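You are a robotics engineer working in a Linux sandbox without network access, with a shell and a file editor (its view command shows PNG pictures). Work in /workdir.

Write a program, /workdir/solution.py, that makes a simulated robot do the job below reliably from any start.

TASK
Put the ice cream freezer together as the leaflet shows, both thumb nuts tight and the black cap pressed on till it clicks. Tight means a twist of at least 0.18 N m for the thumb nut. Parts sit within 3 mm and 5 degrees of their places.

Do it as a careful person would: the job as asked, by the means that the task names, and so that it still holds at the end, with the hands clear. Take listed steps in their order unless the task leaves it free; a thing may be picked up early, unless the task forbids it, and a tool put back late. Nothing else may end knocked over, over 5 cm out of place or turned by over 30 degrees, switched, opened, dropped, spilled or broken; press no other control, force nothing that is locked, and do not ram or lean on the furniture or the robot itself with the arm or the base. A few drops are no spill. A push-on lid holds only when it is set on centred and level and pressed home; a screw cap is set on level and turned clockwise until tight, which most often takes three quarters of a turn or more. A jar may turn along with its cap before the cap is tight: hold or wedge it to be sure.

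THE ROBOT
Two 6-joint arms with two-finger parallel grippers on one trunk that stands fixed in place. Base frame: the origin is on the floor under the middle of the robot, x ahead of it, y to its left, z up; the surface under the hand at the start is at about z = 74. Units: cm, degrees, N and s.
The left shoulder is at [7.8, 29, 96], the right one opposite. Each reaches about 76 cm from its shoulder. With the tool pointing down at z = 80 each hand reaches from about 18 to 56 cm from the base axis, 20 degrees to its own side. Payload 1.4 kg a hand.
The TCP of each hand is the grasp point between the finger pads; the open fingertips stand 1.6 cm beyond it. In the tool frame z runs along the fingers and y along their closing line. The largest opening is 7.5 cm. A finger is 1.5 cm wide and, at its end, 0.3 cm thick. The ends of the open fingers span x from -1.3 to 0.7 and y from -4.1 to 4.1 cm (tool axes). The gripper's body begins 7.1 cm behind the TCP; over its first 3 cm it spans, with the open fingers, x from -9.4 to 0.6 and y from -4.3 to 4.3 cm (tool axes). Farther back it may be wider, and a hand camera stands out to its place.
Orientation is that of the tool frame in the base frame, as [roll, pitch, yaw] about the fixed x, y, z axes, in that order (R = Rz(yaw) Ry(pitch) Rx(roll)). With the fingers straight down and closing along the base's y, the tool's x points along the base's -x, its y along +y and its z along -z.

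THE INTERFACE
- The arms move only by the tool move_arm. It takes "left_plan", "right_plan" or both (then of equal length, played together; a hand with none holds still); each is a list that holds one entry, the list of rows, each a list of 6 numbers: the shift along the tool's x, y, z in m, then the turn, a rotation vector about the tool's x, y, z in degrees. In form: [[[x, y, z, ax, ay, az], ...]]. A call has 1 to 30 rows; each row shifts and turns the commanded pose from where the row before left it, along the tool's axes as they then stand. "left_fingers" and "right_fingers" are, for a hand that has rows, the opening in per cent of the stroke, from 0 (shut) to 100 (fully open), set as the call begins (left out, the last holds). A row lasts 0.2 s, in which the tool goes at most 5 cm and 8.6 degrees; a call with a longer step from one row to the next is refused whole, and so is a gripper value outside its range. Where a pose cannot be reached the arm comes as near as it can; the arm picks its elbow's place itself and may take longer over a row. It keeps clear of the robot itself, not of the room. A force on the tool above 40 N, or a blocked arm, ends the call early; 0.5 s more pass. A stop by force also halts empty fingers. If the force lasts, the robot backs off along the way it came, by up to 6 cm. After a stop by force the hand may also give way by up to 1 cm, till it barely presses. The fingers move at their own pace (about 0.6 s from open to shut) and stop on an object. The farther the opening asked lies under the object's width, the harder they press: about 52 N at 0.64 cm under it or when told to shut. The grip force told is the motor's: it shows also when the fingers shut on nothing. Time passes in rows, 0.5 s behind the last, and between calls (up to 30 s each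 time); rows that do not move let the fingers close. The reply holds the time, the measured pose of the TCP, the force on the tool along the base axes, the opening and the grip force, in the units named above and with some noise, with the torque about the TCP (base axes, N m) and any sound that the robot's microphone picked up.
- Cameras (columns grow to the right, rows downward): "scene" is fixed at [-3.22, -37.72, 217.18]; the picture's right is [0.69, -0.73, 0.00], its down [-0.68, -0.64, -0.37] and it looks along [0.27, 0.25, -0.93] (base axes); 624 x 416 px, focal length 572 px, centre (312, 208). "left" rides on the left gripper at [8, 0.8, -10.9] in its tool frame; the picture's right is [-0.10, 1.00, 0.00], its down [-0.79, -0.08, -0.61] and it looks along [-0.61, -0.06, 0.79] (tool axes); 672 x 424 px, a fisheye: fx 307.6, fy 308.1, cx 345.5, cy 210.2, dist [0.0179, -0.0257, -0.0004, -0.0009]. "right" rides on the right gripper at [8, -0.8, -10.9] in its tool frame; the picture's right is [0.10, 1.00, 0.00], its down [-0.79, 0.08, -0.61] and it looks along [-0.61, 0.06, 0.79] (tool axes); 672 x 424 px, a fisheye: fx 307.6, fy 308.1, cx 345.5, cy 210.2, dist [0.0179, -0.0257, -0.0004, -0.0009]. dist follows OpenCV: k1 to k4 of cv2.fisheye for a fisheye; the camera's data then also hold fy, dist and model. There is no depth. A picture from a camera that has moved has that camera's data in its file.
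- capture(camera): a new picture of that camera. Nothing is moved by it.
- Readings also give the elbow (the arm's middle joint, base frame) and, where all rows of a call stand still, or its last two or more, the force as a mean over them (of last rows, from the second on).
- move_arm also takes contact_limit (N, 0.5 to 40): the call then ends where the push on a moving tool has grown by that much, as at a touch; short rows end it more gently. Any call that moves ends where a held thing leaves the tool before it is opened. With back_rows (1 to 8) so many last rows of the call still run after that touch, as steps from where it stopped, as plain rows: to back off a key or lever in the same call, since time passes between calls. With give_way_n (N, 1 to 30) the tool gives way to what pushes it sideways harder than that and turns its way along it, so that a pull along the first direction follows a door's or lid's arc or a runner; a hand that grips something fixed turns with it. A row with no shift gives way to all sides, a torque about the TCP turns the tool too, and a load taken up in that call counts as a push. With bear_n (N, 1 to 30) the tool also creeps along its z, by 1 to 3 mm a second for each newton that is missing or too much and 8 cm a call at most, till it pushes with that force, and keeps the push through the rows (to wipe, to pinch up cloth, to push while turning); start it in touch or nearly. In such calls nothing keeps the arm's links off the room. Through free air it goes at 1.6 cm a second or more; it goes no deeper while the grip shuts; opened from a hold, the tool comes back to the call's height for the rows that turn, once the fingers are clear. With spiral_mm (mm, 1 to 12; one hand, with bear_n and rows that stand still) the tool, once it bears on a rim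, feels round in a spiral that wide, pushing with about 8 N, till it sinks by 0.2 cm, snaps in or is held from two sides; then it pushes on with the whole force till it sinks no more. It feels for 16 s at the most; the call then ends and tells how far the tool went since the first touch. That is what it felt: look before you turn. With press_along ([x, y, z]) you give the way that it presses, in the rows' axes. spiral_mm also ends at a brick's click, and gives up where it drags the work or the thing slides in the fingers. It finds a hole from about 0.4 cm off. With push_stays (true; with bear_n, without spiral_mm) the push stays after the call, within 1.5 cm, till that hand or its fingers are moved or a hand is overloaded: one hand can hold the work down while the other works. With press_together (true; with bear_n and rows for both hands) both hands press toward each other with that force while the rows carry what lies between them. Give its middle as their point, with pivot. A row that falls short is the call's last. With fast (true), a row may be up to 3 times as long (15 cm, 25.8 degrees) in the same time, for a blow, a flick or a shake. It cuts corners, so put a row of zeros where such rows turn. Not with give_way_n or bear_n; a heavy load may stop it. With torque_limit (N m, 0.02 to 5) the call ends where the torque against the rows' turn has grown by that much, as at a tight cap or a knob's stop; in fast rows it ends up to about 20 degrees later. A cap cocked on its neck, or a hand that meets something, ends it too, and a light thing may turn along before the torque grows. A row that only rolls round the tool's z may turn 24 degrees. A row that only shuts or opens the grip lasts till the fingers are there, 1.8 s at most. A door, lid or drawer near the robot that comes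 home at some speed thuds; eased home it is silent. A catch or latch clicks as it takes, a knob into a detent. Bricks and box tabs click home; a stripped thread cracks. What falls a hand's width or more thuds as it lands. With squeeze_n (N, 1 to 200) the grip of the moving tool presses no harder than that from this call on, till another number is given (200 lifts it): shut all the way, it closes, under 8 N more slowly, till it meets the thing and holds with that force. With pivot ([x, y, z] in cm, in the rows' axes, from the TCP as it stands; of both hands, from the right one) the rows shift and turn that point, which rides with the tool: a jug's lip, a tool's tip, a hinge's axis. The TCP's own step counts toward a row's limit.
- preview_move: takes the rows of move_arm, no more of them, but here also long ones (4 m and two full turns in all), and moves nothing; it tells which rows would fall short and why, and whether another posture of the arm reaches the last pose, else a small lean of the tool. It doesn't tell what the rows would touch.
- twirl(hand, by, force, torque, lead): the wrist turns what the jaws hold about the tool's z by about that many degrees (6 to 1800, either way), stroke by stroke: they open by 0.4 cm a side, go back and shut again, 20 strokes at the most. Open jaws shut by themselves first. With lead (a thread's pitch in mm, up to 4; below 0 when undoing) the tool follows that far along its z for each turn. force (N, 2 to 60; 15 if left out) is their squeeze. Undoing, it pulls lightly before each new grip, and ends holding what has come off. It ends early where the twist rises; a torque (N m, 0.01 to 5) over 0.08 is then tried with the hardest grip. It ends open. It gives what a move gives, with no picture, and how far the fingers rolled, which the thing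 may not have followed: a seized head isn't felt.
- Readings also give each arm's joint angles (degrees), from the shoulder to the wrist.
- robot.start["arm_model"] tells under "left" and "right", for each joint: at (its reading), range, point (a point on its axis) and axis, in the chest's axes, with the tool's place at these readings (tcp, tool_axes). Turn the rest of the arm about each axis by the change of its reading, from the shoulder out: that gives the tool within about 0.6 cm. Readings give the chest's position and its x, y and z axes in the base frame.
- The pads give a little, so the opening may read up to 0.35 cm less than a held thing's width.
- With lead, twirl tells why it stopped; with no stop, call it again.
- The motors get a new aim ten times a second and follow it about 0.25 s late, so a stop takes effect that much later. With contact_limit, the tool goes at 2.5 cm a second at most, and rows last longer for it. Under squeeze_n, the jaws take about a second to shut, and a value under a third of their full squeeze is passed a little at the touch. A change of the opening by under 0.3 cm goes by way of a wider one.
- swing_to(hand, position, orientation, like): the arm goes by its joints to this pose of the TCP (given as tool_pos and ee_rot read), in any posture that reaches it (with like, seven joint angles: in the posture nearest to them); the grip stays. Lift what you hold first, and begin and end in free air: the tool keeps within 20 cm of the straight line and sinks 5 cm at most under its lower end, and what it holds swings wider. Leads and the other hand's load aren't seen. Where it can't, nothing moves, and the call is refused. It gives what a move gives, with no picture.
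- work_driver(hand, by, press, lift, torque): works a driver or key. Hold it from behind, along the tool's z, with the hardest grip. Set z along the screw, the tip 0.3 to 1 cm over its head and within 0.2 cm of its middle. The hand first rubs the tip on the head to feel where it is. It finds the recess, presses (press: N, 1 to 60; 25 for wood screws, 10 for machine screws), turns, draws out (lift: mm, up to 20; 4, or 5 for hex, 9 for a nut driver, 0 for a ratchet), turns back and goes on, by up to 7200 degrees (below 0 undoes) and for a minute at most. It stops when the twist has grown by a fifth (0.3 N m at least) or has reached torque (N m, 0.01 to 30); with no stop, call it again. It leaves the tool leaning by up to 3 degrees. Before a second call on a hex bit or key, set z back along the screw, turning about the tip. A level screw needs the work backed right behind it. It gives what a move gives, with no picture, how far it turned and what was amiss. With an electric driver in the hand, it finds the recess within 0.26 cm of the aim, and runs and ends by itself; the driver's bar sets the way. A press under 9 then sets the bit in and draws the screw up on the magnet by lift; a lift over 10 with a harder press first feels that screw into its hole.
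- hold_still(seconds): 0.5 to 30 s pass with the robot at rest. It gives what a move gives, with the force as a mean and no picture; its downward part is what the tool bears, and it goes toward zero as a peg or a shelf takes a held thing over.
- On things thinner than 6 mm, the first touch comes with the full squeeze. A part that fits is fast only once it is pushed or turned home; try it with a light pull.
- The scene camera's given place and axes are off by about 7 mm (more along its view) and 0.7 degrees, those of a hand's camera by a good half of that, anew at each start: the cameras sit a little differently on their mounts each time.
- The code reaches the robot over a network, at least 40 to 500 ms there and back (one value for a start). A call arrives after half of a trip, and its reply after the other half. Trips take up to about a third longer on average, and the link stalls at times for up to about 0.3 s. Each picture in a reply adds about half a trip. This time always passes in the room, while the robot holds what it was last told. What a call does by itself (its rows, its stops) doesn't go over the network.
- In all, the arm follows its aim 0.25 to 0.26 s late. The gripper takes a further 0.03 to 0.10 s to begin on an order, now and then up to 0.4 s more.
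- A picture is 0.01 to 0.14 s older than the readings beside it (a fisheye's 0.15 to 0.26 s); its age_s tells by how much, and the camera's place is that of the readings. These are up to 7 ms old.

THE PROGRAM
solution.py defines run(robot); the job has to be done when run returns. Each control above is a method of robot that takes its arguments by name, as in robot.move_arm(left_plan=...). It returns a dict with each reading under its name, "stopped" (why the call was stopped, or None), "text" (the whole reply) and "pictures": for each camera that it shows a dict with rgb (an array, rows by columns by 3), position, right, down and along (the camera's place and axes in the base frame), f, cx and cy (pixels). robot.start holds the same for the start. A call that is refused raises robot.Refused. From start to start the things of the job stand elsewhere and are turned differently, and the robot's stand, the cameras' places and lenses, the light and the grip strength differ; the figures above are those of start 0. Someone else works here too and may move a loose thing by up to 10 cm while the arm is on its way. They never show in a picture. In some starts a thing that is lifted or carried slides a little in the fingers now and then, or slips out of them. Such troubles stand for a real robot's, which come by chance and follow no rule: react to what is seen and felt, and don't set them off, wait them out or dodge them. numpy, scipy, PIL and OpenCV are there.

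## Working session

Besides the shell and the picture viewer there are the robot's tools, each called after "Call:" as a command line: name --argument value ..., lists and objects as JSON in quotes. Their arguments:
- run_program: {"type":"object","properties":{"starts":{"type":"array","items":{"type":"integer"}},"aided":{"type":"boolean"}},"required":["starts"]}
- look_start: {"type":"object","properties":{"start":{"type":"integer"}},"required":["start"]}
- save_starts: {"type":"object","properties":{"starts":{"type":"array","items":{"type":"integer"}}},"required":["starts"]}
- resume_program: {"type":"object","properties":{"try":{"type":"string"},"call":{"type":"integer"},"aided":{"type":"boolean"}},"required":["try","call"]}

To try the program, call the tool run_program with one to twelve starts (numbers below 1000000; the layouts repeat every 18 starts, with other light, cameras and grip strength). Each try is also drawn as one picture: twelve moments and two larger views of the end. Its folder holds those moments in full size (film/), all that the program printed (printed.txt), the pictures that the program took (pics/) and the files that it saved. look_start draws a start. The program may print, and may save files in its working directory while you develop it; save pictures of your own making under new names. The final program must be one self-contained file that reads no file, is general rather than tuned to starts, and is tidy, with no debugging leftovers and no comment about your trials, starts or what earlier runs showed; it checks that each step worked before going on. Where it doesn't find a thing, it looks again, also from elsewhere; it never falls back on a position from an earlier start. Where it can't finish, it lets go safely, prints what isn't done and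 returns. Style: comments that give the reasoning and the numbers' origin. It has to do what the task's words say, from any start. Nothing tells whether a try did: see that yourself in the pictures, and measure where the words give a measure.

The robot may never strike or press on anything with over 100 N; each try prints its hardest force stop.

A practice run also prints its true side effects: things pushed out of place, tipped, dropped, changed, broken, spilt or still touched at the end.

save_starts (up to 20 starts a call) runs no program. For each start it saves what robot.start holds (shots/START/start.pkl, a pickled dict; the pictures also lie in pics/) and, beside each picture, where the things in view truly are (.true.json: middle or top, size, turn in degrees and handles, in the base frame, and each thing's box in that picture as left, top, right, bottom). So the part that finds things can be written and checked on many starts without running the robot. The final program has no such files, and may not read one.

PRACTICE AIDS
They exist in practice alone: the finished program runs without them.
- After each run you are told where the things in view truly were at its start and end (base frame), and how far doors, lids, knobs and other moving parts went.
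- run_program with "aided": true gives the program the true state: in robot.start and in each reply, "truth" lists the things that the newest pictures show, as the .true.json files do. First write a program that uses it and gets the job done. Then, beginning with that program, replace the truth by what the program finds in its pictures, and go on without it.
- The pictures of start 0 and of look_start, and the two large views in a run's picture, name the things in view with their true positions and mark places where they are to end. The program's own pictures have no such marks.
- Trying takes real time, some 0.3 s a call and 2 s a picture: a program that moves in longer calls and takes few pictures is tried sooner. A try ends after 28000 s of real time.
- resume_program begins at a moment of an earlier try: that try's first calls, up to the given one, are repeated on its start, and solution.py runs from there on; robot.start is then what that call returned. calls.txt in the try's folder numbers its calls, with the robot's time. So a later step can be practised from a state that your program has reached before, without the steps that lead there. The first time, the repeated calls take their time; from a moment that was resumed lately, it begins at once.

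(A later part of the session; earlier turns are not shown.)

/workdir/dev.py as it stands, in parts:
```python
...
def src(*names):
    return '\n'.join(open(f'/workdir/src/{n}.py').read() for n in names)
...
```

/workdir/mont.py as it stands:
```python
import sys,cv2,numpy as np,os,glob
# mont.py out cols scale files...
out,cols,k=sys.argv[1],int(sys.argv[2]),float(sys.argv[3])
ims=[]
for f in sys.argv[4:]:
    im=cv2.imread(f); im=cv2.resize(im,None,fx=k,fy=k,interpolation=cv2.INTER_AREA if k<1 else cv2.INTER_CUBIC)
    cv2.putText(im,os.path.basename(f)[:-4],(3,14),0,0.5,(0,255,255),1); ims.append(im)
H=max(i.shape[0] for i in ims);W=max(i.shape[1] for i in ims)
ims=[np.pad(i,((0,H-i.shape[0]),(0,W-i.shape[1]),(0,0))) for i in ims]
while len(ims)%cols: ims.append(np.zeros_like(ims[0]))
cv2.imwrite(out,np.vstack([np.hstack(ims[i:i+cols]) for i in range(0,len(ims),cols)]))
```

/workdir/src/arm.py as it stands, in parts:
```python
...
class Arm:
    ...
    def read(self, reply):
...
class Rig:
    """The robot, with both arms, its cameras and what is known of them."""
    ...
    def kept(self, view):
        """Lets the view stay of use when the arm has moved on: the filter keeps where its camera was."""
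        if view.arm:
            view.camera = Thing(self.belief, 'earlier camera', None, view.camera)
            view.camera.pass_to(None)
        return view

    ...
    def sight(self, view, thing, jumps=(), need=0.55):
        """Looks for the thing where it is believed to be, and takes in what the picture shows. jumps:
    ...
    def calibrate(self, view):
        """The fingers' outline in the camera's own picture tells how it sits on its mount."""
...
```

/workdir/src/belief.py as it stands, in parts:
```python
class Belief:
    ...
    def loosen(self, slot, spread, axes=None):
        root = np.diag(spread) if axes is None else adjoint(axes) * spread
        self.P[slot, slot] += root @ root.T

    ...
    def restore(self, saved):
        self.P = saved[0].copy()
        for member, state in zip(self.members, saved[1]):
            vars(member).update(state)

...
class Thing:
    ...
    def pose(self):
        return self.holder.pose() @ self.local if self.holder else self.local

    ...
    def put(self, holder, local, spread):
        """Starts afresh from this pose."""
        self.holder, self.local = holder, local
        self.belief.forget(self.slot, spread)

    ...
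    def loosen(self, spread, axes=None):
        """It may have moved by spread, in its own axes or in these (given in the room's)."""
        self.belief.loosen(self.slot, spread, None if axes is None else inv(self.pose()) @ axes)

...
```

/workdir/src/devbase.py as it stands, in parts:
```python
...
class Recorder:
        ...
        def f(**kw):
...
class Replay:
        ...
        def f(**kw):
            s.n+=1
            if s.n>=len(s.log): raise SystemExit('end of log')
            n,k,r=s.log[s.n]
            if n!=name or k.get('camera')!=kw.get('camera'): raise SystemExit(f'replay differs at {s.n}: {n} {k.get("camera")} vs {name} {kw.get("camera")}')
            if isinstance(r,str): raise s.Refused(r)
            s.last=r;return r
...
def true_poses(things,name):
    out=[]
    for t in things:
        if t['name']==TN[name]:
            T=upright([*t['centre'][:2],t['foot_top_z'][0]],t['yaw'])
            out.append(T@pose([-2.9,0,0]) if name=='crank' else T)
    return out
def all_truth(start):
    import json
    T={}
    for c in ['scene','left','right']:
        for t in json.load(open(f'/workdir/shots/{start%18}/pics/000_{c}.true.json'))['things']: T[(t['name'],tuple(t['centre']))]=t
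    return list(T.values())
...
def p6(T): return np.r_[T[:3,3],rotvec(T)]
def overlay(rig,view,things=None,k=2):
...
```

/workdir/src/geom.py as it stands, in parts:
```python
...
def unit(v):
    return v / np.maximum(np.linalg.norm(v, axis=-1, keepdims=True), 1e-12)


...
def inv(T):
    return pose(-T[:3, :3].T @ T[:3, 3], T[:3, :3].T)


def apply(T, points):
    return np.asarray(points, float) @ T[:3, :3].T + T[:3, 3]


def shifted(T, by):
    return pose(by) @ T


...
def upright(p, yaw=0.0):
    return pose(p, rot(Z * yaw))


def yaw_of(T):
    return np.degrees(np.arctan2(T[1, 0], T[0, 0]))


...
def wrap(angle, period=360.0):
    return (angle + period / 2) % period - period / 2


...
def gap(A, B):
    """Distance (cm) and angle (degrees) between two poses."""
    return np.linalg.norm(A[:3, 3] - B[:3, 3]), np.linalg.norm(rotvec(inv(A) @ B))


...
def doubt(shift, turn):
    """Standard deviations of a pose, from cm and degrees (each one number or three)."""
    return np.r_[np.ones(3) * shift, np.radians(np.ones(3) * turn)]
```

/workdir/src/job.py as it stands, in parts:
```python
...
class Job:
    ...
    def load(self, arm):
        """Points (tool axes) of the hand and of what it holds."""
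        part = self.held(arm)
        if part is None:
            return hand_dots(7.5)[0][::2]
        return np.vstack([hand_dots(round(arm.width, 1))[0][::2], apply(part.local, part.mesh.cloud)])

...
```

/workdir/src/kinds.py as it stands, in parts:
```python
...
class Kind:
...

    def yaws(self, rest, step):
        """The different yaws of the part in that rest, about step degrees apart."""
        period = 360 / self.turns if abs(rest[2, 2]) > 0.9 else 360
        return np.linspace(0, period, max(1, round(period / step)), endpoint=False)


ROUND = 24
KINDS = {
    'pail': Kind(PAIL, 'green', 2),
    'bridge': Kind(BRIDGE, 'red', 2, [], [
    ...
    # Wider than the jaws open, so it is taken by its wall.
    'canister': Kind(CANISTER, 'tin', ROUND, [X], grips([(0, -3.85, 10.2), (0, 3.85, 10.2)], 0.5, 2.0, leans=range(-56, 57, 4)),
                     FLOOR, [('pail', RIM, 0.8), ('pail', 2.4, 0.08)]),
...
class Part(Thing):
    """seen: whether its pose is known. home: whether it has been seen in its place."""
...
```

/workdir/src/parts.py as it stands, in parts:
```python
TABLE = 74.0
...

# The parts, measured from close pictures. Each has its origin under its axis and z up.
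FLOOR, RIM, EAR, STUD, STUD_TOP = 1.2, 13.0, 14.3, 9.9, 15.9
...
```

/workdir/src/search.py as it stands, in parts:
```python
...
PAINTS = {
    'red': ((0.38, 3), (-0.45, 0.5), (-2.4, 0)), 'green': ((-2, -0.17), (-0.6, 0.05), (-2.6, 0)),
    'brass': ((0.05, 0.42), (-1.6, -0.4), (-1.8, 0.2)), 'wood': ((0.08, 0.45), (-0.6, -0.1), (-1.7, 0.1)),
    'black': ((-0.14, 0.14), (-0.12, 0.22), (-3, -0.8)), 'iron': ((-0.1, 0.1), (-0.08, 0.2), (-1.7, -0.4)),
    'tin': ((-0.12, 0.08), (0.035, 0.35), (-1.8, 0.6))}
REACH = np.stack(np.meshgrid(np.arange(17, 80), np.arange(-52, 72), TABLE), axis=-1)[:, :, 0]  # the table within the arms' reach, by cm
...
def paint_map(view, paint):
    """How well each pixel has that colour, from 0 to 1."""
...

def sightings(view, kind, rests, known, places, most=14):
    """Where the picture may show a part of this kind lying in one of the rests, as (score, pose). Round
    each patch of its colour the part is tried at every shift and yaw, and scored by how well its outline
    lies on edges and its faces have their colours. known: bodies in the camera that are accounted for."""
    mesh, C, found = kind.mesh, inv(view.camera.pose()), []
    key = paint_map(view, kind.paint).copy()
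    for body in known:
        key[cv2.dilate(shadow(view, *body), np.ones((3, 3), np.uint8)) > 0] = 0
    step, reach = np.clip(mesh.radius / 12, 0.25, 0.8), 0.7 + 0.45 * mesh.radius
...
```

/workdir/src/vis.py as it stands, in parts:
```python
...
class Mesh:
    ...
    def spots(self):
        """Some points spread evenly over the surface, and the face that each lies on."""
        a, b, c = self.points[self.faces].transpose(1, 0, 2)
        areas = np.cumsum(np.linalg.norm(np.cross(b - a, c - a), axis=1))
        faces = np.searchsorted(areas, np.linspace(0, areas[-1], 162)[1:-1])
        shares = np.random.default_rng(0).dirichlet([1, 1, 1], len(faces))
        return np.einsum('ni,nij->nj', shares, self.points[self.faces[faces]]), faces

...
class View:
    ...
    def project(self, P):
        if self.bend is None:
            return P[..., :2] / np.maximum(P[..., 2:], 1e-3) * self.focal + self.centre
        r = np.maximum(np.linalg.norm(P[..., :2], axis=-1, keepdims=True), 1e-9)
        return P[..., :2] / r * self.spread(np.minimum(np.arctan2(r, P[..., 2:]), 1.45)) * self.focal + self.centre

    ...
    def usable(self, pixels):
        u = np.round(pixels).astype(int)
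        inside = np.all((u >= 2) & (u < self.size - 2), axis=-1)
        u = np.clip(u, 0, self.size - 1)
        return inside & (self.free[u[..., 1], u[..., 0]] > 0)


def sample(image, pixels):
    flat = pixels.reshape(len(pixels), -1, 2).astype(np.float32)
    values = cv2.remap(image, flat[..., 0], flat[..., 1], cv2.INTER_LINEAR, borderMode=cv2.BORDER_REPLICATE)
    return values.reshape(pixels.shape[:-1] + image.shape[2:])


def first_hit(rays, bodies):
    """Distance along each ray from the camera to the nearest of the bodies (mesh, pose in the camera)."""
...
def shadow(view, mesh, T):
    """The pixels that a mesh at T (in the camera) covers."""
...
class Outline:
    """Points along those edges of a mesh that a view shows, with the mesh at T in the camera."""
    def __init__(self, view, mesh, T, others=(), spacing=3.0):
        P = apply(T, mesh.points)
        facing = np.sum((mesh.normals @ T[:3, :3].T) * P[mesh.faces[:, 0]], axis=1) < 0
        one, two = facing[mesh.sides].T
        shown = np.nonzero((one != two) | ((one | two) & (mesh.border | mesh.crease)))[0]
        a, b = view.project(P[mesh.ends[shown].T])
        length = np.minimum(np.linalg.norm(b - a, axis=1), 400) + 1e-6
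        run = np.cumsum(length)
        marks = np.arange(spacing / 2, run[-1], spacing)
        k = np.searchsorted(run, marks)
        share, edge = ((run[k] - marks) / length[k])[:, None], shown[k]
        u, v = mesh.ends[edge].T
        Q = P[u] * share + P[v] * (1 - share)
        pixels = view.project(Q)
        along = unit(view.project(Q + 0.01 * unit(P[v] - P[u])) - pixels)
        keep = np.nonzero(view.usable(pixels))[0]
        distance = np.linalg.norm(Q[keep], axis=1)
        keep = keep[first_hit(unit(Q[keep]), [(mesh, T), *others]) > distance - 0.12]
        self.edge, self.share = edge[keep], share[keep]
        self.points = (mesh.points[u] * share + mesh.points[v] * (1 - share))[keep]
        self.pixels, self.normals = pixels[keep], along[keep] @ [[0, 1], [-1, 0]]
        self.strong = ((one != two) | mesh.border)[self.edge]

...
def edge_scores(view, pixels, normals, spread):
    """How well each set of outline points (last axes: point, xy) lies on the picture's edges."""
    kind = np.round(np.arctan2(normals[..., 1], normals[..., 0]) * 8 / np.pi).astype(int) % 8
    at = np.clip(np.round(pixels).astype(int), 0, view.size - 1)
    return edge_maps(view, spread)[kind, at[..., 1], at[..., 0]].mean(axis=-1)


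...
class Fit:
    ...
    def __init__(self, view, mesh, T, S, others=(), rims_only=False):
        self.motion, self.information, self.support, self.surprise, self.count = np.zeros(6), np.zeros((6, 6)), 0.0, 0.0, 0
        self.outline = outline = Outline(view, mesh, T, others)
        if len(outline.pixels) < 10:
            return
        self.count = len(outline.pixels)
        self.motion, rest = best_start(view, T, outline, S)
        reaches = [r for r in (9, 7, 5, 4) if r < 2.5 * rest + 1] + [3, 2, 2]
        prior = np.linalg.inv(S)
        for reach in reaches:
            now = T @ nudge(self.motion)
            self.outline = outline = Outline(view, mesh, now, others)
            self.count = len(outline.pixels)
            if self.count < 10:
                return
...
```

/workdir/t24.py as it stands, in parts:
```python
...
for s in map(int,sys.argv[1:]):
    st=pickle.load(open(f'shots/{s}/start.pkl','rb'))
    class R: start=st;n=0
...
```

View /workdir/v/m.png

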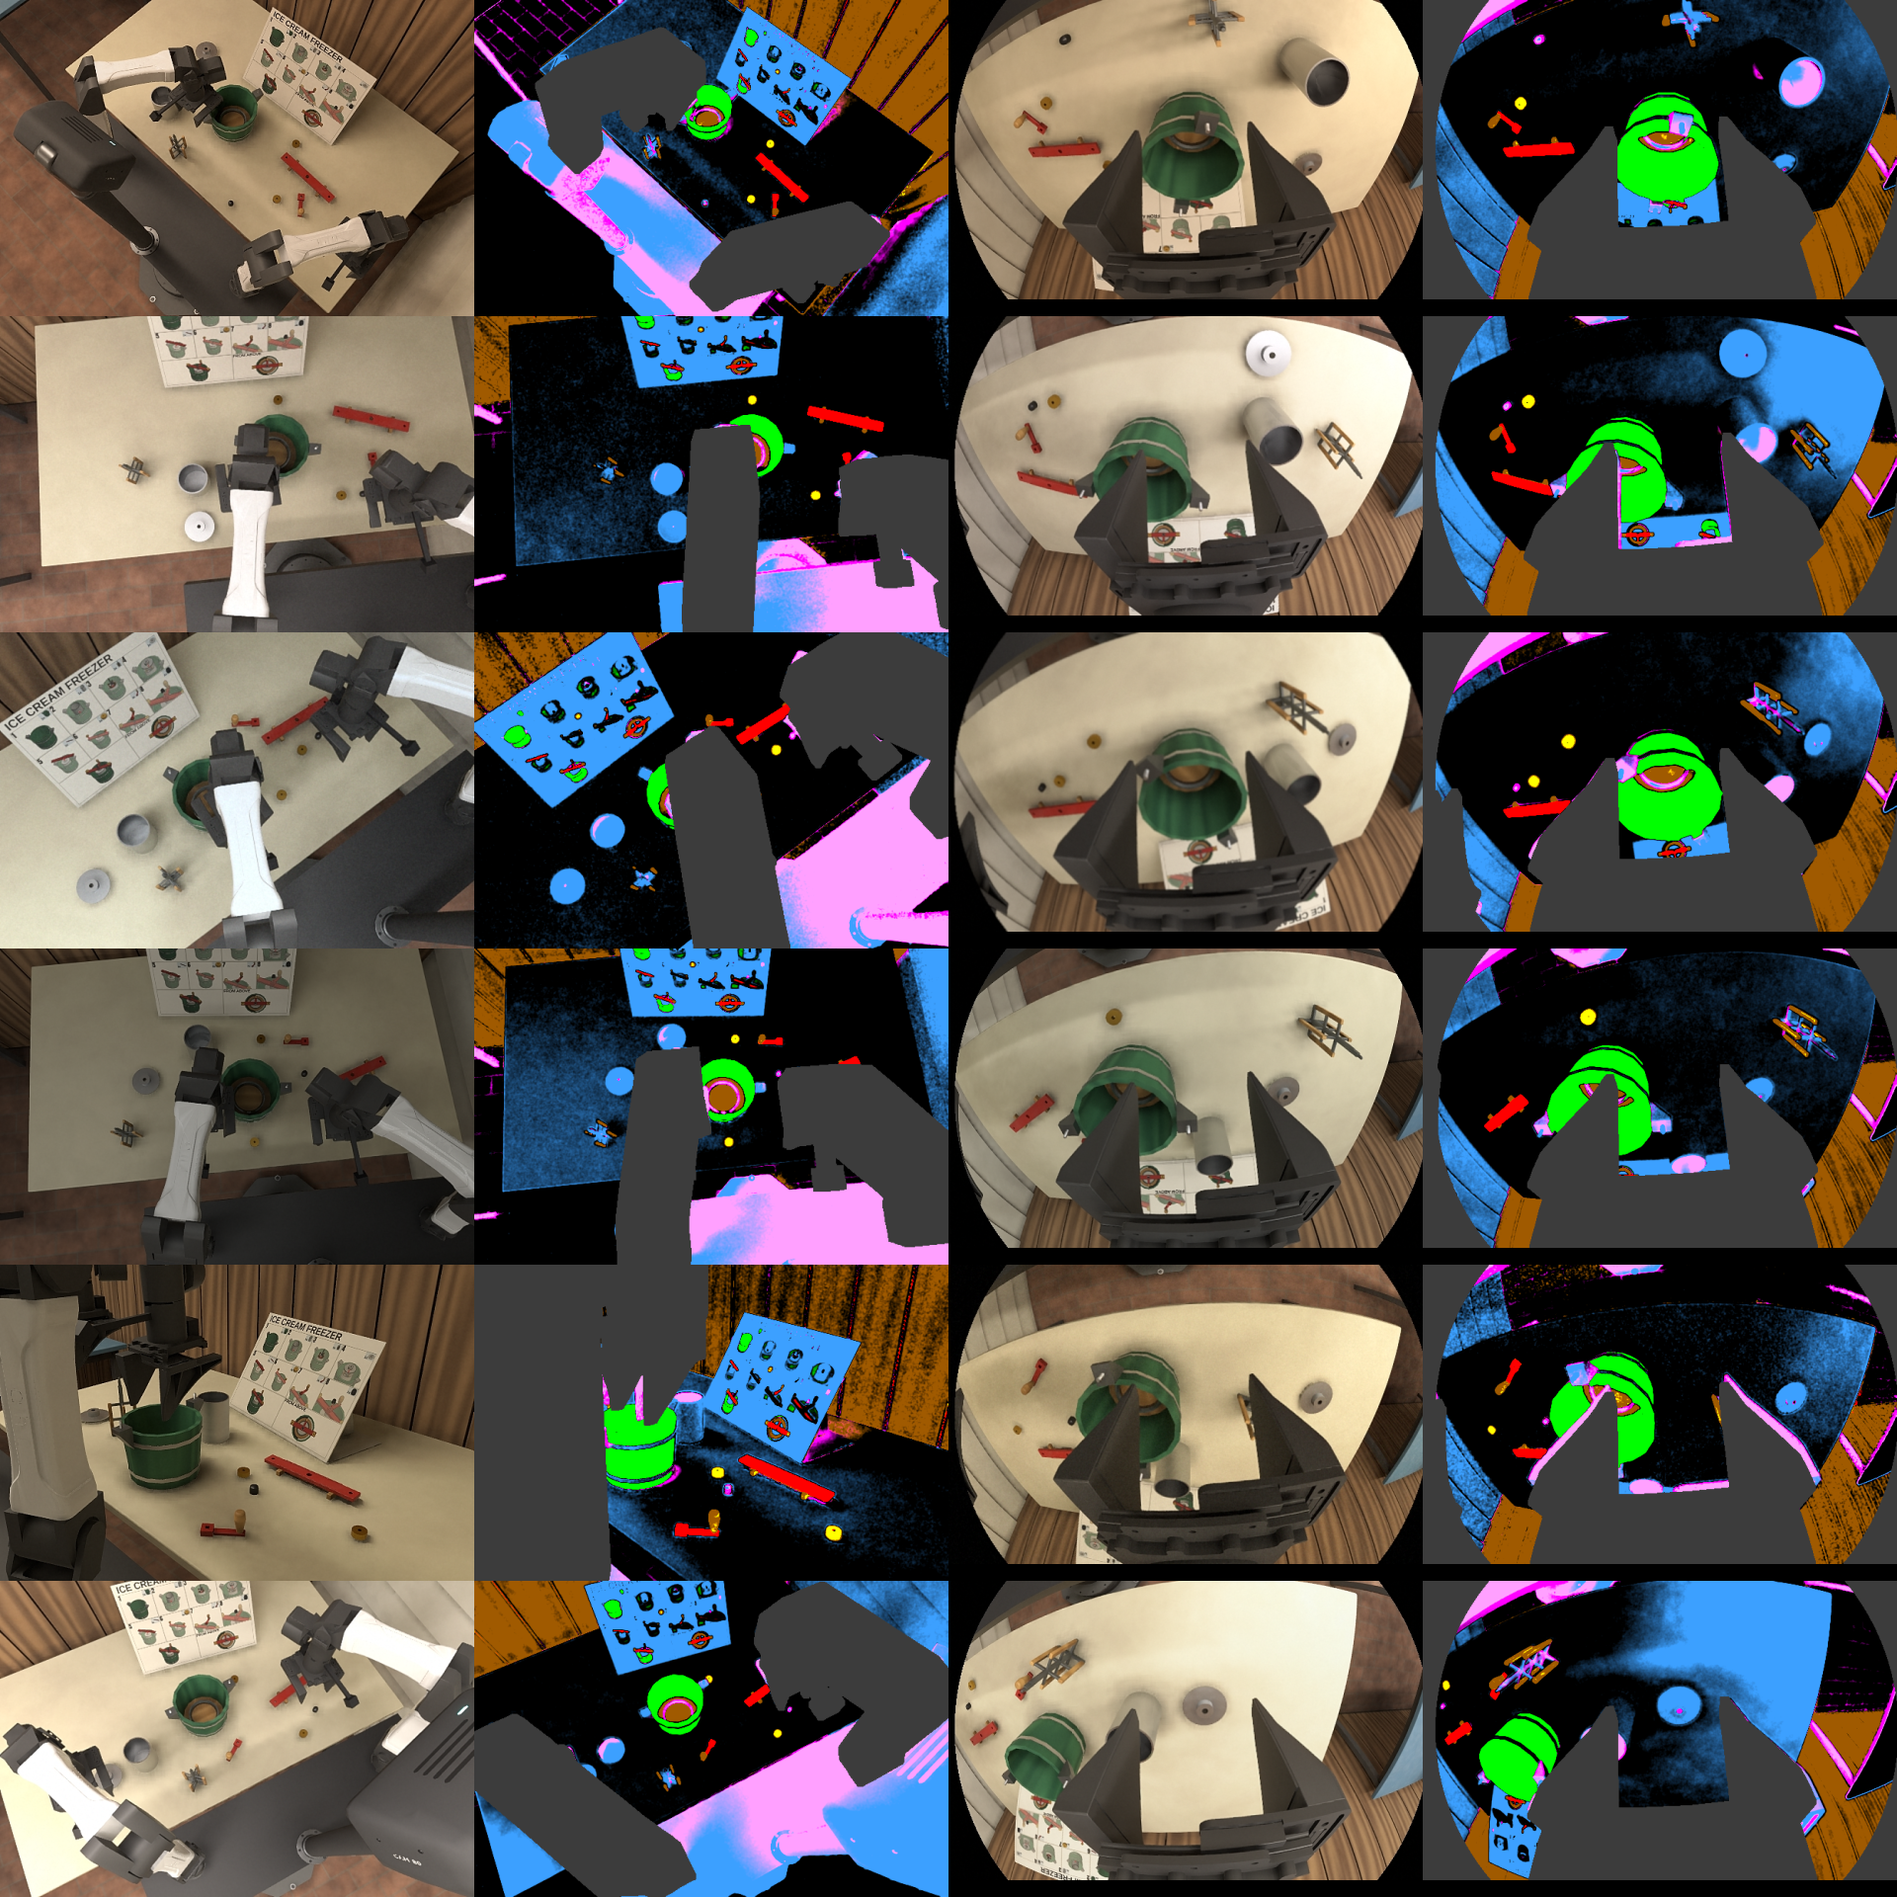

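```bash
cd /workdir && python3 - <<'E'
s=open('src/search.py').read()
old=s[s.index('def sightings('):]
new='''def sightings(view, kind, rests, known, near):
    """Where the picture may show a part of this kind lying in one of the rests, as (score, pose). Wherever
    its colour shows, the part is tried at every shift and yaw, and scored by how well its outline lies on
    edges and its faces have their colours. known: bodies in the camera that are accounted for.
    near: the point and the radius to search."""
    mesh, C, found = kind.mesh, inv(view.camera.pose()), []
    key = paint_map(view, kind.paint).copy()
    for body in known:
        key[cv2.dilate(shadow(view, *body), np.ones((3, 3), np.uint8)) > 0] = 0
    tile = int(1.5 + 0.8 * mesh.radius)
    count = int(np.ceil(tile / np.clip(mesh.radius / 12, 0.25, 0.8)))
    step = tile / count
    shifts = np.stack(np.meshgrid(*[(np.arange(count) - (count - 1) / 2) * step] * 2, 0), axis=-1).reshape(-1, 3)
    spots, paints = mesh.spots
    for rest in rests:
        # The colour's share round each place, seen at the height where the part has it.
        height = apply(rest, spots[paints == kind.paint])[:, 2].mean() - TABLE
        pixels = view.project(apply(C, cv2.resize(REACH, None, fx=3, fy=3) + Z * height))
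        share = cv2.GaussianBlur(sample(key, pixels) * view.usable(pixels), (0, 0), 1.4 * mesh.radius)
        share = cv2.dilate(share, np.ones((3 * tile, 3 * tile)))[1::3 * tile, 1::3 * tile]
        places = REACH[::tile, ::tile]
        for place in places[(share > 0.05) & (np.linalg.norm((places - near[0])[..., :2], axis=-1) < near[1])]:
            spread = int(np.clip(round(0.55 * step * view.focal[0] / np.linalg.norm(apply(C, place))), 1, 4))
            moves, best = (shifts @ C[:3, :3].T)[:, None], (0.2, None)
            for yaw in kind.yaws(rest, 1.8 * step):
                T = upright([*place[:2], 0], yaw) @ rest
                skin = apply(C @ T, spots)
                shown = first_hit(unit(skin), [(mesh, C @ T), *known]) > np.linalg.norm(skin, axis=1) - 0.05
                shown &= view.usable(view.project(skin)) & np.isin(paints, list(PAINTS))
                if np.sum(shown & (paints == kind.paint)) < 4:
                    continue
                colours = np.hstack([sample(key if paint == kind.paint else paint_map(view, paint), view.project(skin[shown & (paints == paint)] + moves))
                                     for paint in set(paints[shown])]).mean(axis=1)
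                likely = np.nonzero(colours > 0.35)[0]
                outline = len(likely) and Outline(view, mesh, C @ T, known, spacing=max(2.5, 1.8 * spread))
                if outline and outline.strong.sum() >= 8:
                    pixels = view.project(apply(C @ T, outline.points[outline.strong]) + moves[likely])
                    scores = edge_scores(view, pixels, outline.normals[outline.strong], spread) * np.sqrt(colours[likely])
                    if scores.max() > best[0]:
                        best = scores.max(), shifted(T, shifts[likely[scores.argmax()]])
            if best[1] is not None:
                found.append(best)
    apart = []
    for score, T in sorted(found, key=lambda f: -f[0]):
        if all(gap(T, U)[0] > 0.6 * mesh.radius or abs(T[2, 2] - U[2, 2]) > 0.5 for _, U in apart):
            apart.append((score, T))
    return apart[:4]
'''
open('src/search.py','w').write(s.replace(old,new))
s=open('src/vis.py').read()
s=s.replace("and the face that each lies on","and the material at each").replace("self.points[self.faces[faces]]), faces","self.points[self.faces[faces]]), self.paints[faces]")
open('src/vis.py','w').write(s)
s=open('src/kinds.py').read()
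old=s[s.index("    def yaws("):s.index("ROUND = 24")]
new='''    def yaws(self, rest, step):
        """The different yaws of the part in that rest, so close that none of it moves by over step cm."""
        standing = abs(rest[2, 2]) > 0.9
        period = 360 / self.turns if standing else 360
        count = np.radians(period) * np.linalg.norm(apply(rest, self.mesh.points)[:, :2], axis=1).max() / step
        return np.linspace(0, period, 1 if standing and self.turns >= 12 else int(count) + 1, endpoint=False)


'''
open('src/kinds.py','w').write(s.replace(old,new))
E
cat > src/find.py <<'E'
LYING = doubt((2, 2, 0.02), (0.15, 0.15, 10))
FALLEN = doubt((2, 2, 0.1), (4, 4, 10))
ANYWHERE = np.zeros(3), np.inf


class Finder:
    """Finds parts on the table. One counts as found when two pictures from different places agree on it."""

    def __init__(self, rig):
        self.rig, self.views, self.leads = rig, [], {}

    def add(self, view):
        """Takes a view in; the parts already known tell where its camera is."""
        self.views.append(self.rig.kept(view))
        for part in self.rig.parts:
            if part.seen and part.holder is None:
                self.rig.sight(view, part)

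    def find(self, part, rests, near=ANYWHERE):
        rig, tries = self.rig, []
        for view in self.views:
            C = inv(view.camera.pose())
            if (view, part.name) not in self.leads:
                known = [(p.mesh, C @ p.pose()) for p in rig.parts if p.seen and p.holder is not part]
                self.leads[view, part.name] = [(score, C @ T) for score, T in sightings(view, part.kind, rests, known, near)]
            tries += [(score, view, inv(C) @ T) for score, T in self.leads[view, part.name]]
        saved, best, tested = rig.belief.saved(), (0, None), []
        for score, source, T in sorted(tries, key=lambda t: -t[0])[:8]:
            if score < 0.6 * best[0] or any(gap(T, U)[0] < 1 and abs(T[2, 2] - U[2, 2]) < 0.5 for U in tested):
                continue
            merit = self.test(part, source, T, rests)
            if DEBUG: print('     try', part.name, f'{score:.2f}', self.views.index(source), p6(T), '->', f'{merit:.2f}', self.marks)
            if merit > 0:
                tested.append(part.pose())
            if merit > best[0]:
                best = merit, rig.belief.saved()
            rig.belief.restore(saved)
        if best[1]:
            rig.belief.restore(best[1])
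            part.seen = True
        return part.seen

    def test(self, part, source, T, rests):
        """Supposes the part at T, as the source shows it. Gives how well the views agree, or 0."""
        rig = self.rig
        # The source's camera may have been put right since; the part is laid back on the table.
        rest = min(rests, key=lambda R: np.linalg.norm(R[2, :3] - T[2, :3]) + 0.1 * abs(R[2, 3] - T[2, 3]))
        eye, middle = source.camera.pose()[:3, 3], apply(T, part.mesh.middle)
        middle = eye + (middle - eye) * (apply(rest, part.mesh.middle)[2] - eye[2]) / (middle[2] - eye[2])
        T = upright([*middle[:2], 0], yaw_of(T @ inv(rest))) @ rest
        part.put(None, T, np.zeros(6))
        part.loosen(LYING if abs(rest[2, 2]) > 0.9 else FALLEN, pose(middle))
        self.marks = marks = []
        for view in sorted(self.views, key=lambda v: v is not source):
            fit = rig.sight(view, part)
            if view is source and not fit.good:
                self.marks = [round(fit.support, 2)]
                return 0
            if fit.share > 0.4 and fit.count >= 12:
                marks.append(round(fit.support, 2) if fit.good else -round(fit.support, 2) - 0.01)
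        good = [m for m in marks if m > 0]
        clash = any(p.seen and p.name != 'rest' and p.holder is None and np.linalg.norm(p.middle() - part.middle()) < 0.8 * min(p.mesh.half.max(), part.mesh.half.max()) for p in rig.parts)
        return np.mean(np.abs(marks)) if len(good) >= 2 and len(good) > len(marks) / 2 and not clash else 0
E
python3 - <<'E'
s=open('/workdir/src/vis.py').read()
s=s.replace('''        keep = np.nonzero(view.usable(pixels))[0]
        distance = np.linalg.norm(Q[keep], axis=1)
        keep = keep[first_hit(unit(Q[keep]), [(mesh, T), *others]) > distance - 0.12]
''','''        distance = np.linalg.norm(Q, axis=1) - 0.12
        whole = np.nonzero(first_hit(unit(Q), [(mesh, T)]) > distance)[0]
        keep = whole[view.usable(pixels[whole]) & (first_hit(unit(Q[whole]), others) > distance[whole])]
        self.share = len(keep) / max(1, len(whole))  # of the outline, neither hidden nor out of the picture
''').replace("        self.edge, self.share = edge[keep], share[keep]\n","").replace("((one != two) | mesh.border)[self.edge]","((one != two) | mesh.border)[edge[keep]]")
s=s.replace('''        if len(outline.pixels) < 10:
            return
''','''        self.share = outline.share
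        if len(outline.pixels) < 10:
            return
''').replace("            self.count = len(outline.pixels)\n            if","            self.count, self.share = len(outline.pixels), outline.share\n            if")
open('/workdir/src/vis.py','w').write(s)
E
cat > t23.py <<'E'
# finding on the start pictures only
from dev import *
exec(src('geom','vis','belief','parts','search','arm','kinds','find','devbase'))
DEBUG=len(sys.argv)==2
for s in map(int,sys.argv[1:]):
    st=pickle.load(open(f'shots/{s}/start.pkl','rb'))
    class R: start=st;n=0
    rig=Rig(R);th=all_truth(s);F=Finder(rig);t=time.time();out=[]
    rig.parts=[Part(rig.belief,n) for n in ['pail','bridge','canister','lid','dasher','crank','nut','nut','cap']]
    for A in rig.arms: rig.calibrate(rig.view(A,st['pictures']))
    for A in [None]+rig.arms: F.add(rig.view(A,st['pictures']))
    for p in rig.parts: F.find(p,p.kind.rests[:1])
    for p in rig.parts:
        if p.seen:
            U=min(true_poses(th,p.name),key=lambda U:gap(U,p.pose())[0]);e=gap(U,p.pose())[0]
            out.append(f"{p.name} {e:.1f}{'/%.0f'%wrap(yaw_of(U)-yaw_of(p.pose()),360/p.kind.turns) if p.kind.turns<12 else ''}{' WRONG' if e>3 else ''}")
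        else: out.append(p.name+' --')
    print(s,f'{time.time()-t:.0f}s',' | '.join(out))
    if DEBUG: tile([overlay(rig,v,k=1) for v in F.views],'v/m.png',3)
E
python3 t23.py 0 1 2 3 4 5 6 7 8 > v/a.txt & python3 t23.py 9 10 11 12 13 14 16 17; wait; cat v/a.txt
```

```text
9 16s pail 0.7/1 | bridge 0.4/0 | canister 0.6 | lid 0.9 | dasher -- | crank 0.5/0 | nut 0.5 | nut 0.5 | cap 0.5
10 16s pail 0.8/-0 | bridge 1.1/-1 | canister -- | lid 0.6 | dasher 0.6/-0 | crank 1.0/-1 | nut 0.9 | nut 1.1 | cap 0.9
11 17s pail 0.5/1 | bridge 0.4/0 | canister 0.5 | lid -- | dasher -- | crank 0.5/-0 | nut 0.4 | nut 0.4 | cap 0.4
12 20s pail 0.8/-1 | bridge 1.0/-0 | canister 0.6 | lid 0.4 | dasher 0.7/-0 | crank 0.8/-1 | nut 0.8 | nut 1.0 | cap 1.0
13 16s pail 1.2/-0 | bridge 0.9/-1 | canister 1.2 | lid 1.1 | dasher 1.1/0 | crank 1.0/-0 | nut 1.1 | nut 1.1 | cap 1.1
14 21s pail 0.8/1 | bridge 0.9/1 | canister 0.7 | lid 0.7 | dasher 0.8/0 | crank -- | nut 0.9 | nut 0.8 | cap 0.8
16 19s pail 0.5/1 | bridge 0.8/0 | canister 0.4 | lid 0.2 | dasher 0.3/1 | crank 0.7/1 | nut 0.6 | nut -- | cap 0.8
17 17s pail 0.3/-0 | bridge 0.4/-0 | canister 0.2 | lid 0.3 | dasher 0.3/1 | crank 0.4/1 | nut 0.3 | nut 0.3 | cap 0.4
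0 23s pail 0.3/-0 | bridge 0.3/-0 | canister -- | lid -- | dasher 0.5/-1 | crank 0.4/-0 | nut 0.4 | nut -- | cap 0.4
1 16s pail 0.4/0 | bridge 0.6/0 | canister 0.5 | lid 0.6 | dasher 0.4/0 | crank 0.6/0 | nut 0.6 | nut 0.4 | cap 0.7
2 20s pail 0.9/-1 | bridge 1.5/-1 | canister 0.9 | lid 0.9 | dasher 0.7/-1 | crank 1.4/-1 | nut 1.1 | nut 1.3 | cap 1.5
3 19s pail 0.8/-1 | bridge 0.9/-1 | canister 0.9 | lid 0.8 | dasher 0.7/-0 | crank 0.7/-0 | nut 1.0 | nut 0.8 | cap 0.9
4 14s pail 0.7/-0 | bridge 1.1/-1 | canister 0.8 | lid 0.6 | dasher 0.3/-1 | crank 1.0/-1 | nut 0.6 | nut 0.9 | cap 0.9
5 16s pail 0.3/0 | bridge 0.4/-0 | canister 0.5 | lid 0.6 | dasher 0.4/8 | crank 0.3/0 | nut 0.4 | nut 0.3 | cap --
6 19s pail 0.3/0 | bridge 0.4/0 | canister 0.4 | lid 0.3 | dasher -- | crank 0.4/0 | nut 0.4 | nut 0.4 | cap 0.3
7 20s pail 0.8/-0 | bridge 0.8/-0 | canister 0.9 | lid 0.9 | dasher 46.2/19 WRONG | crank 0.6/-0 | nut 0.8 | nut 0.7 | cap 0.8
8 12s pail 0.5/2 | bridge 1.5/2 | canister 0.5 | lid 56.2 WRONG | dasher 0.8/2 | crank 1.0/1 | nut 1.2 | nut 1.1 | cap 1.2
```

```bash
cd /workdir && python3 t23.py 7; cp v/m.png v/m7.png; python3 t23.py 8; python3 mont.py v/m2.png 1 0.95 v/m7.png v/m.png
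```

```text
     try pail 0.83 0 [43.32  4.18 74.    0.    0.    0.  ] -> 0.93 [np.float64(0.96), np.float64(0.93), np.float64(0.9)]
     try pail 0.67 1 [44.11  1.04 74.    0.    0.    0.  ] -> 0.93 [np.float64(0.93), np.float64(0.95), np.float64(0.9)]
     try pail 0.66 0 [55.89 20.68 74.   -0.   -0.   62.31] -> 0.00 [np.float64(0.56), np.float64(-0.16), np.float64(-0.34)]
     try bridge 0.86 1 [ 62.38 -22.    75.2   -0.     0.    90.  ] -> 0.00 [np.float64(0.73), np.float64(-0.54), np.float64(-0.55)]
     try bridge 0.85 0 [ 62.38 -22.77  75.2    0.     0.    90.  ] -> 0.87 [np.float64(0.99), np.float64(0.76), np.float64(0.87)]
     try bridge 0.80 2 [ 63.92 -28.15  75.2   -0.     0.    96.92] -> 0.72 [np.float64(0.77), np.float64(0.81), np.float64(0.59)]
     try canister 0.56 0 [62.77  6.15 74.    0.    0.    0.  ] -> 0.93 [np.float64(0.97), np.float64(0.88)]
     try lid 0.66 2 [48.17 40.5  74.    0.    0.    0.  ] -> 0.00 [np.float64(0.62), np.float64(-0.46)]
     try lid 0.62 1 [48.5  40.83 74.    0.    0.    0.  ] -> 0.85 [np.float64(0.82), np.float64(0.88)]
     try lid 0.57 2 [ 16.17 -14.17  74.     0.     0.     0.  ] -> 0.00 [np.float64(-0.22)]
     try dasher 0.50 2 [48.67 25.   74.    0.   -0.   54.  ] -> 0.00 [np.float64(0.75)]
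     try dasher 0.49 1 [54.67 27.67 74.    0.   -0.   72.  ] -> 0.00 [np.float64(0.49)]
     try dasher 0.45 1 [76.67 69.67 74.    0.   -0.   36.  ] -> 0.00 [np.float64(0.58), np.float64(-0.55)]
     try dasher 0.42 1 [55.33 67.67 74.    0.   -0.   36.  ] -> 0.00 [np.float64(0.67)]
     try dasher 0.38 1 [75.33 63.67 74.    0.   -0.   54.  ] -> 0.58 [np.float64(0.57), np.float64(0.6)]
     try crank 0.81 0 [ 36.2  -19.49  74.    -0.     0.   -47.37] -> 0.95 [np.float64(0.99), np.float64(0.94), np.float64(0.91)]
     try nut 0.69 0 [ 54.63 -10.88  74.     0.     0.     0.  ] -> 0.94 [np.float64(0.94), np.float64(0.94)]
     try nut 0.68 0 [ 53.88 -39.13  74.     0.     0.     0.  ] -> 0.97 [np.float64(0.97), np.float64(0.96), np.float64(0.99)]
     try nut 0.69 0 [ 54.63 -10.85  74.    -0.01  -0.01  -0.  ] -> 0.94 [np.float64(0.94), np.float64(0.94)]
     try nut 0.68 0 [ 53.88 -39.1   74.01  -0.01  -0.01  -0.  ] -> 0.00 [np.float64(0.97), np.float64(0.95), np.float64(0.99)]
     try nut 0.63 2 [ 53.89 -39.09  74.    -0.01  -0.     0.01] -> 0.00 [np.float64(1.0), np.float64(0.93), np.float64(0.97)]
     try nut 0.59 1 [ 53.88 -38.84  74.02  -0.02  -0.01   0.01] -> 0.00 [np.float64(0.91), np.float64(0.96), np.float64(0.99)]
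     try cap 0.62 2 [ 51.62 -16.63  74.     0.     0.     0.  ] -> 0.98 [np.float64(0.98), np.float64(0.99), np.float64(0.98)]
7 14s pail 0.8/-0 | bridge 0.8/-0 | canister 0.9 | lid 0.9 | dasher 46.2/19 WRONG | crank 0.6/-0 | nut 0.8 | nut 0.7 | cap 0.8
     try pail 0.77 0 [ 53.54  19.89  74.     0.    -0.   131.54] -> 0.94 [np.float64(0.93), np.float64(0.92), np.float64(0.96)]
     try pail 0.75 2 [ 65.32  21.46  74.    -0.     0.   138.46] -> 0.67 [np.float64(0.95), np.float64(-0.5), np.float64(0.56)]
     try pail 0.61 1 [ 53.54  17.54  74.    -0.     0.   131.54] -> 0.93 [np.float64(0.91), np.float64(0.93), np.float64(0.95)]
     try bridge 0.75 0 [ 55.46 -14.31  75.2    0.     0.    96.92] -> 0.93 [np.float64(0.99), np.float64(0.86)]
     try bridge 0.69 1 [54.69 -6.62 75.2  -0.    0.   96.92] -> 0.79 [np.float64(0.71), np.float64(0.88)]
     try bridge 0.56 1 [63.92 -5.08 75.2   0.    0.    0.  ] -> 0.00 [np.float64(0.22)]
     try canister 0.66 1 [54.69 53.   74.    0.    0.    0.  ] -> 0.94 [np.float64(0.94), np.float64(0.95)]
     try lid 0.65 1 [17.83 15.5  74.    0.    0.    0.  ] -> 0.00 [np.float64(-0.09), np.float64(-0.24000000000000002)]
     try lid 0.52 1 [32.17 52.83 74.    0.    0.    0.  ] -> 0.00 [np.float64(0.81)]
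     try lid 0.51 1 [76.83 30.83 74.    0.    0.    0.  ] -> 0.00 [np.float64(0.57), np.float64(-0.17), np.float64(-0.22)]
     try lid 0.43 1 [ 58.5 -47.5  74.    0.    0.    0. ] -> 0.00 [np.float64(0.51)]
     try lid 0.30 2 [78.17 19.83 74.    0.    0.    0.  ] -> 0.67 [np.float64(0.74), np.float64(0.59)]
     try dasher 0.67 2 [ 58.   -49.67  74.    -0.     0.    72.  ] -> 0.00 [np.float64(0.39)]
     try dasher 0.62 2 [ 64.   -49.67  74.    -0.    -0.    36.  ] -> 0.00 [np.float64(0.41)]
     try dasher 0.58 1 [31.33 34.33 74.    0.    0.    0.  ] -> 0.86 [np.float64(0.87), np.float64(0.86)]
     try crank 0.76 1 [ 28.53  16.03  74.    -0.    -0.   -66.32] -> 0.94 [np.float64(0.98), np.float64(0.94), np.float64(0.9)]
     try nut 0.65 1 [35.12  3.38 74.    0.    0.    0.  ] -> 0.94 [np.float64(0.96), np.float64(1.0), np.float64(0.85)]
     try nut 0.59 1 [45.62  0.63 74.    0.    0.    0.  ] -> 0.92 [np.float64(0.98), np.float64(0.98), np.float64(0.81)]
     try nut 0.65 1 [35.05  3.42 74.01 -0.01  0.01 -0.11] -> 0.00 [np.float64(0.95), np.float64(1.0), np.float64(0.85)]
     try nut 0.62 2 [35.07  3.4  73.99  0.04  0.01 -0.06] -> 0.00 [np.float64(0.8), np.float64(1.0), np.float64(0.96)]
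     try nut 0.59 1 [45.54  0.65 74.01 -0.01  0.01 -0.11] -> 0.94 [np.float64(0.99), np.float64(0.98), np.float64(0.86)]
     try cap 0.68 1 [36.12 -0.87 74.    0.    0.    0.  ] -> 0.97 [np.float64(0.98), np.float64(0.95), np.float64(0.98)]
8 12s pail 0.5/2 | bridge 1.5/2 | canister 0.5 | lid 56.2 WRONG | dasher 0.8/2 | crank 1.0/1 | nut 1.2 | nut 1.1 | cap 1.2
```

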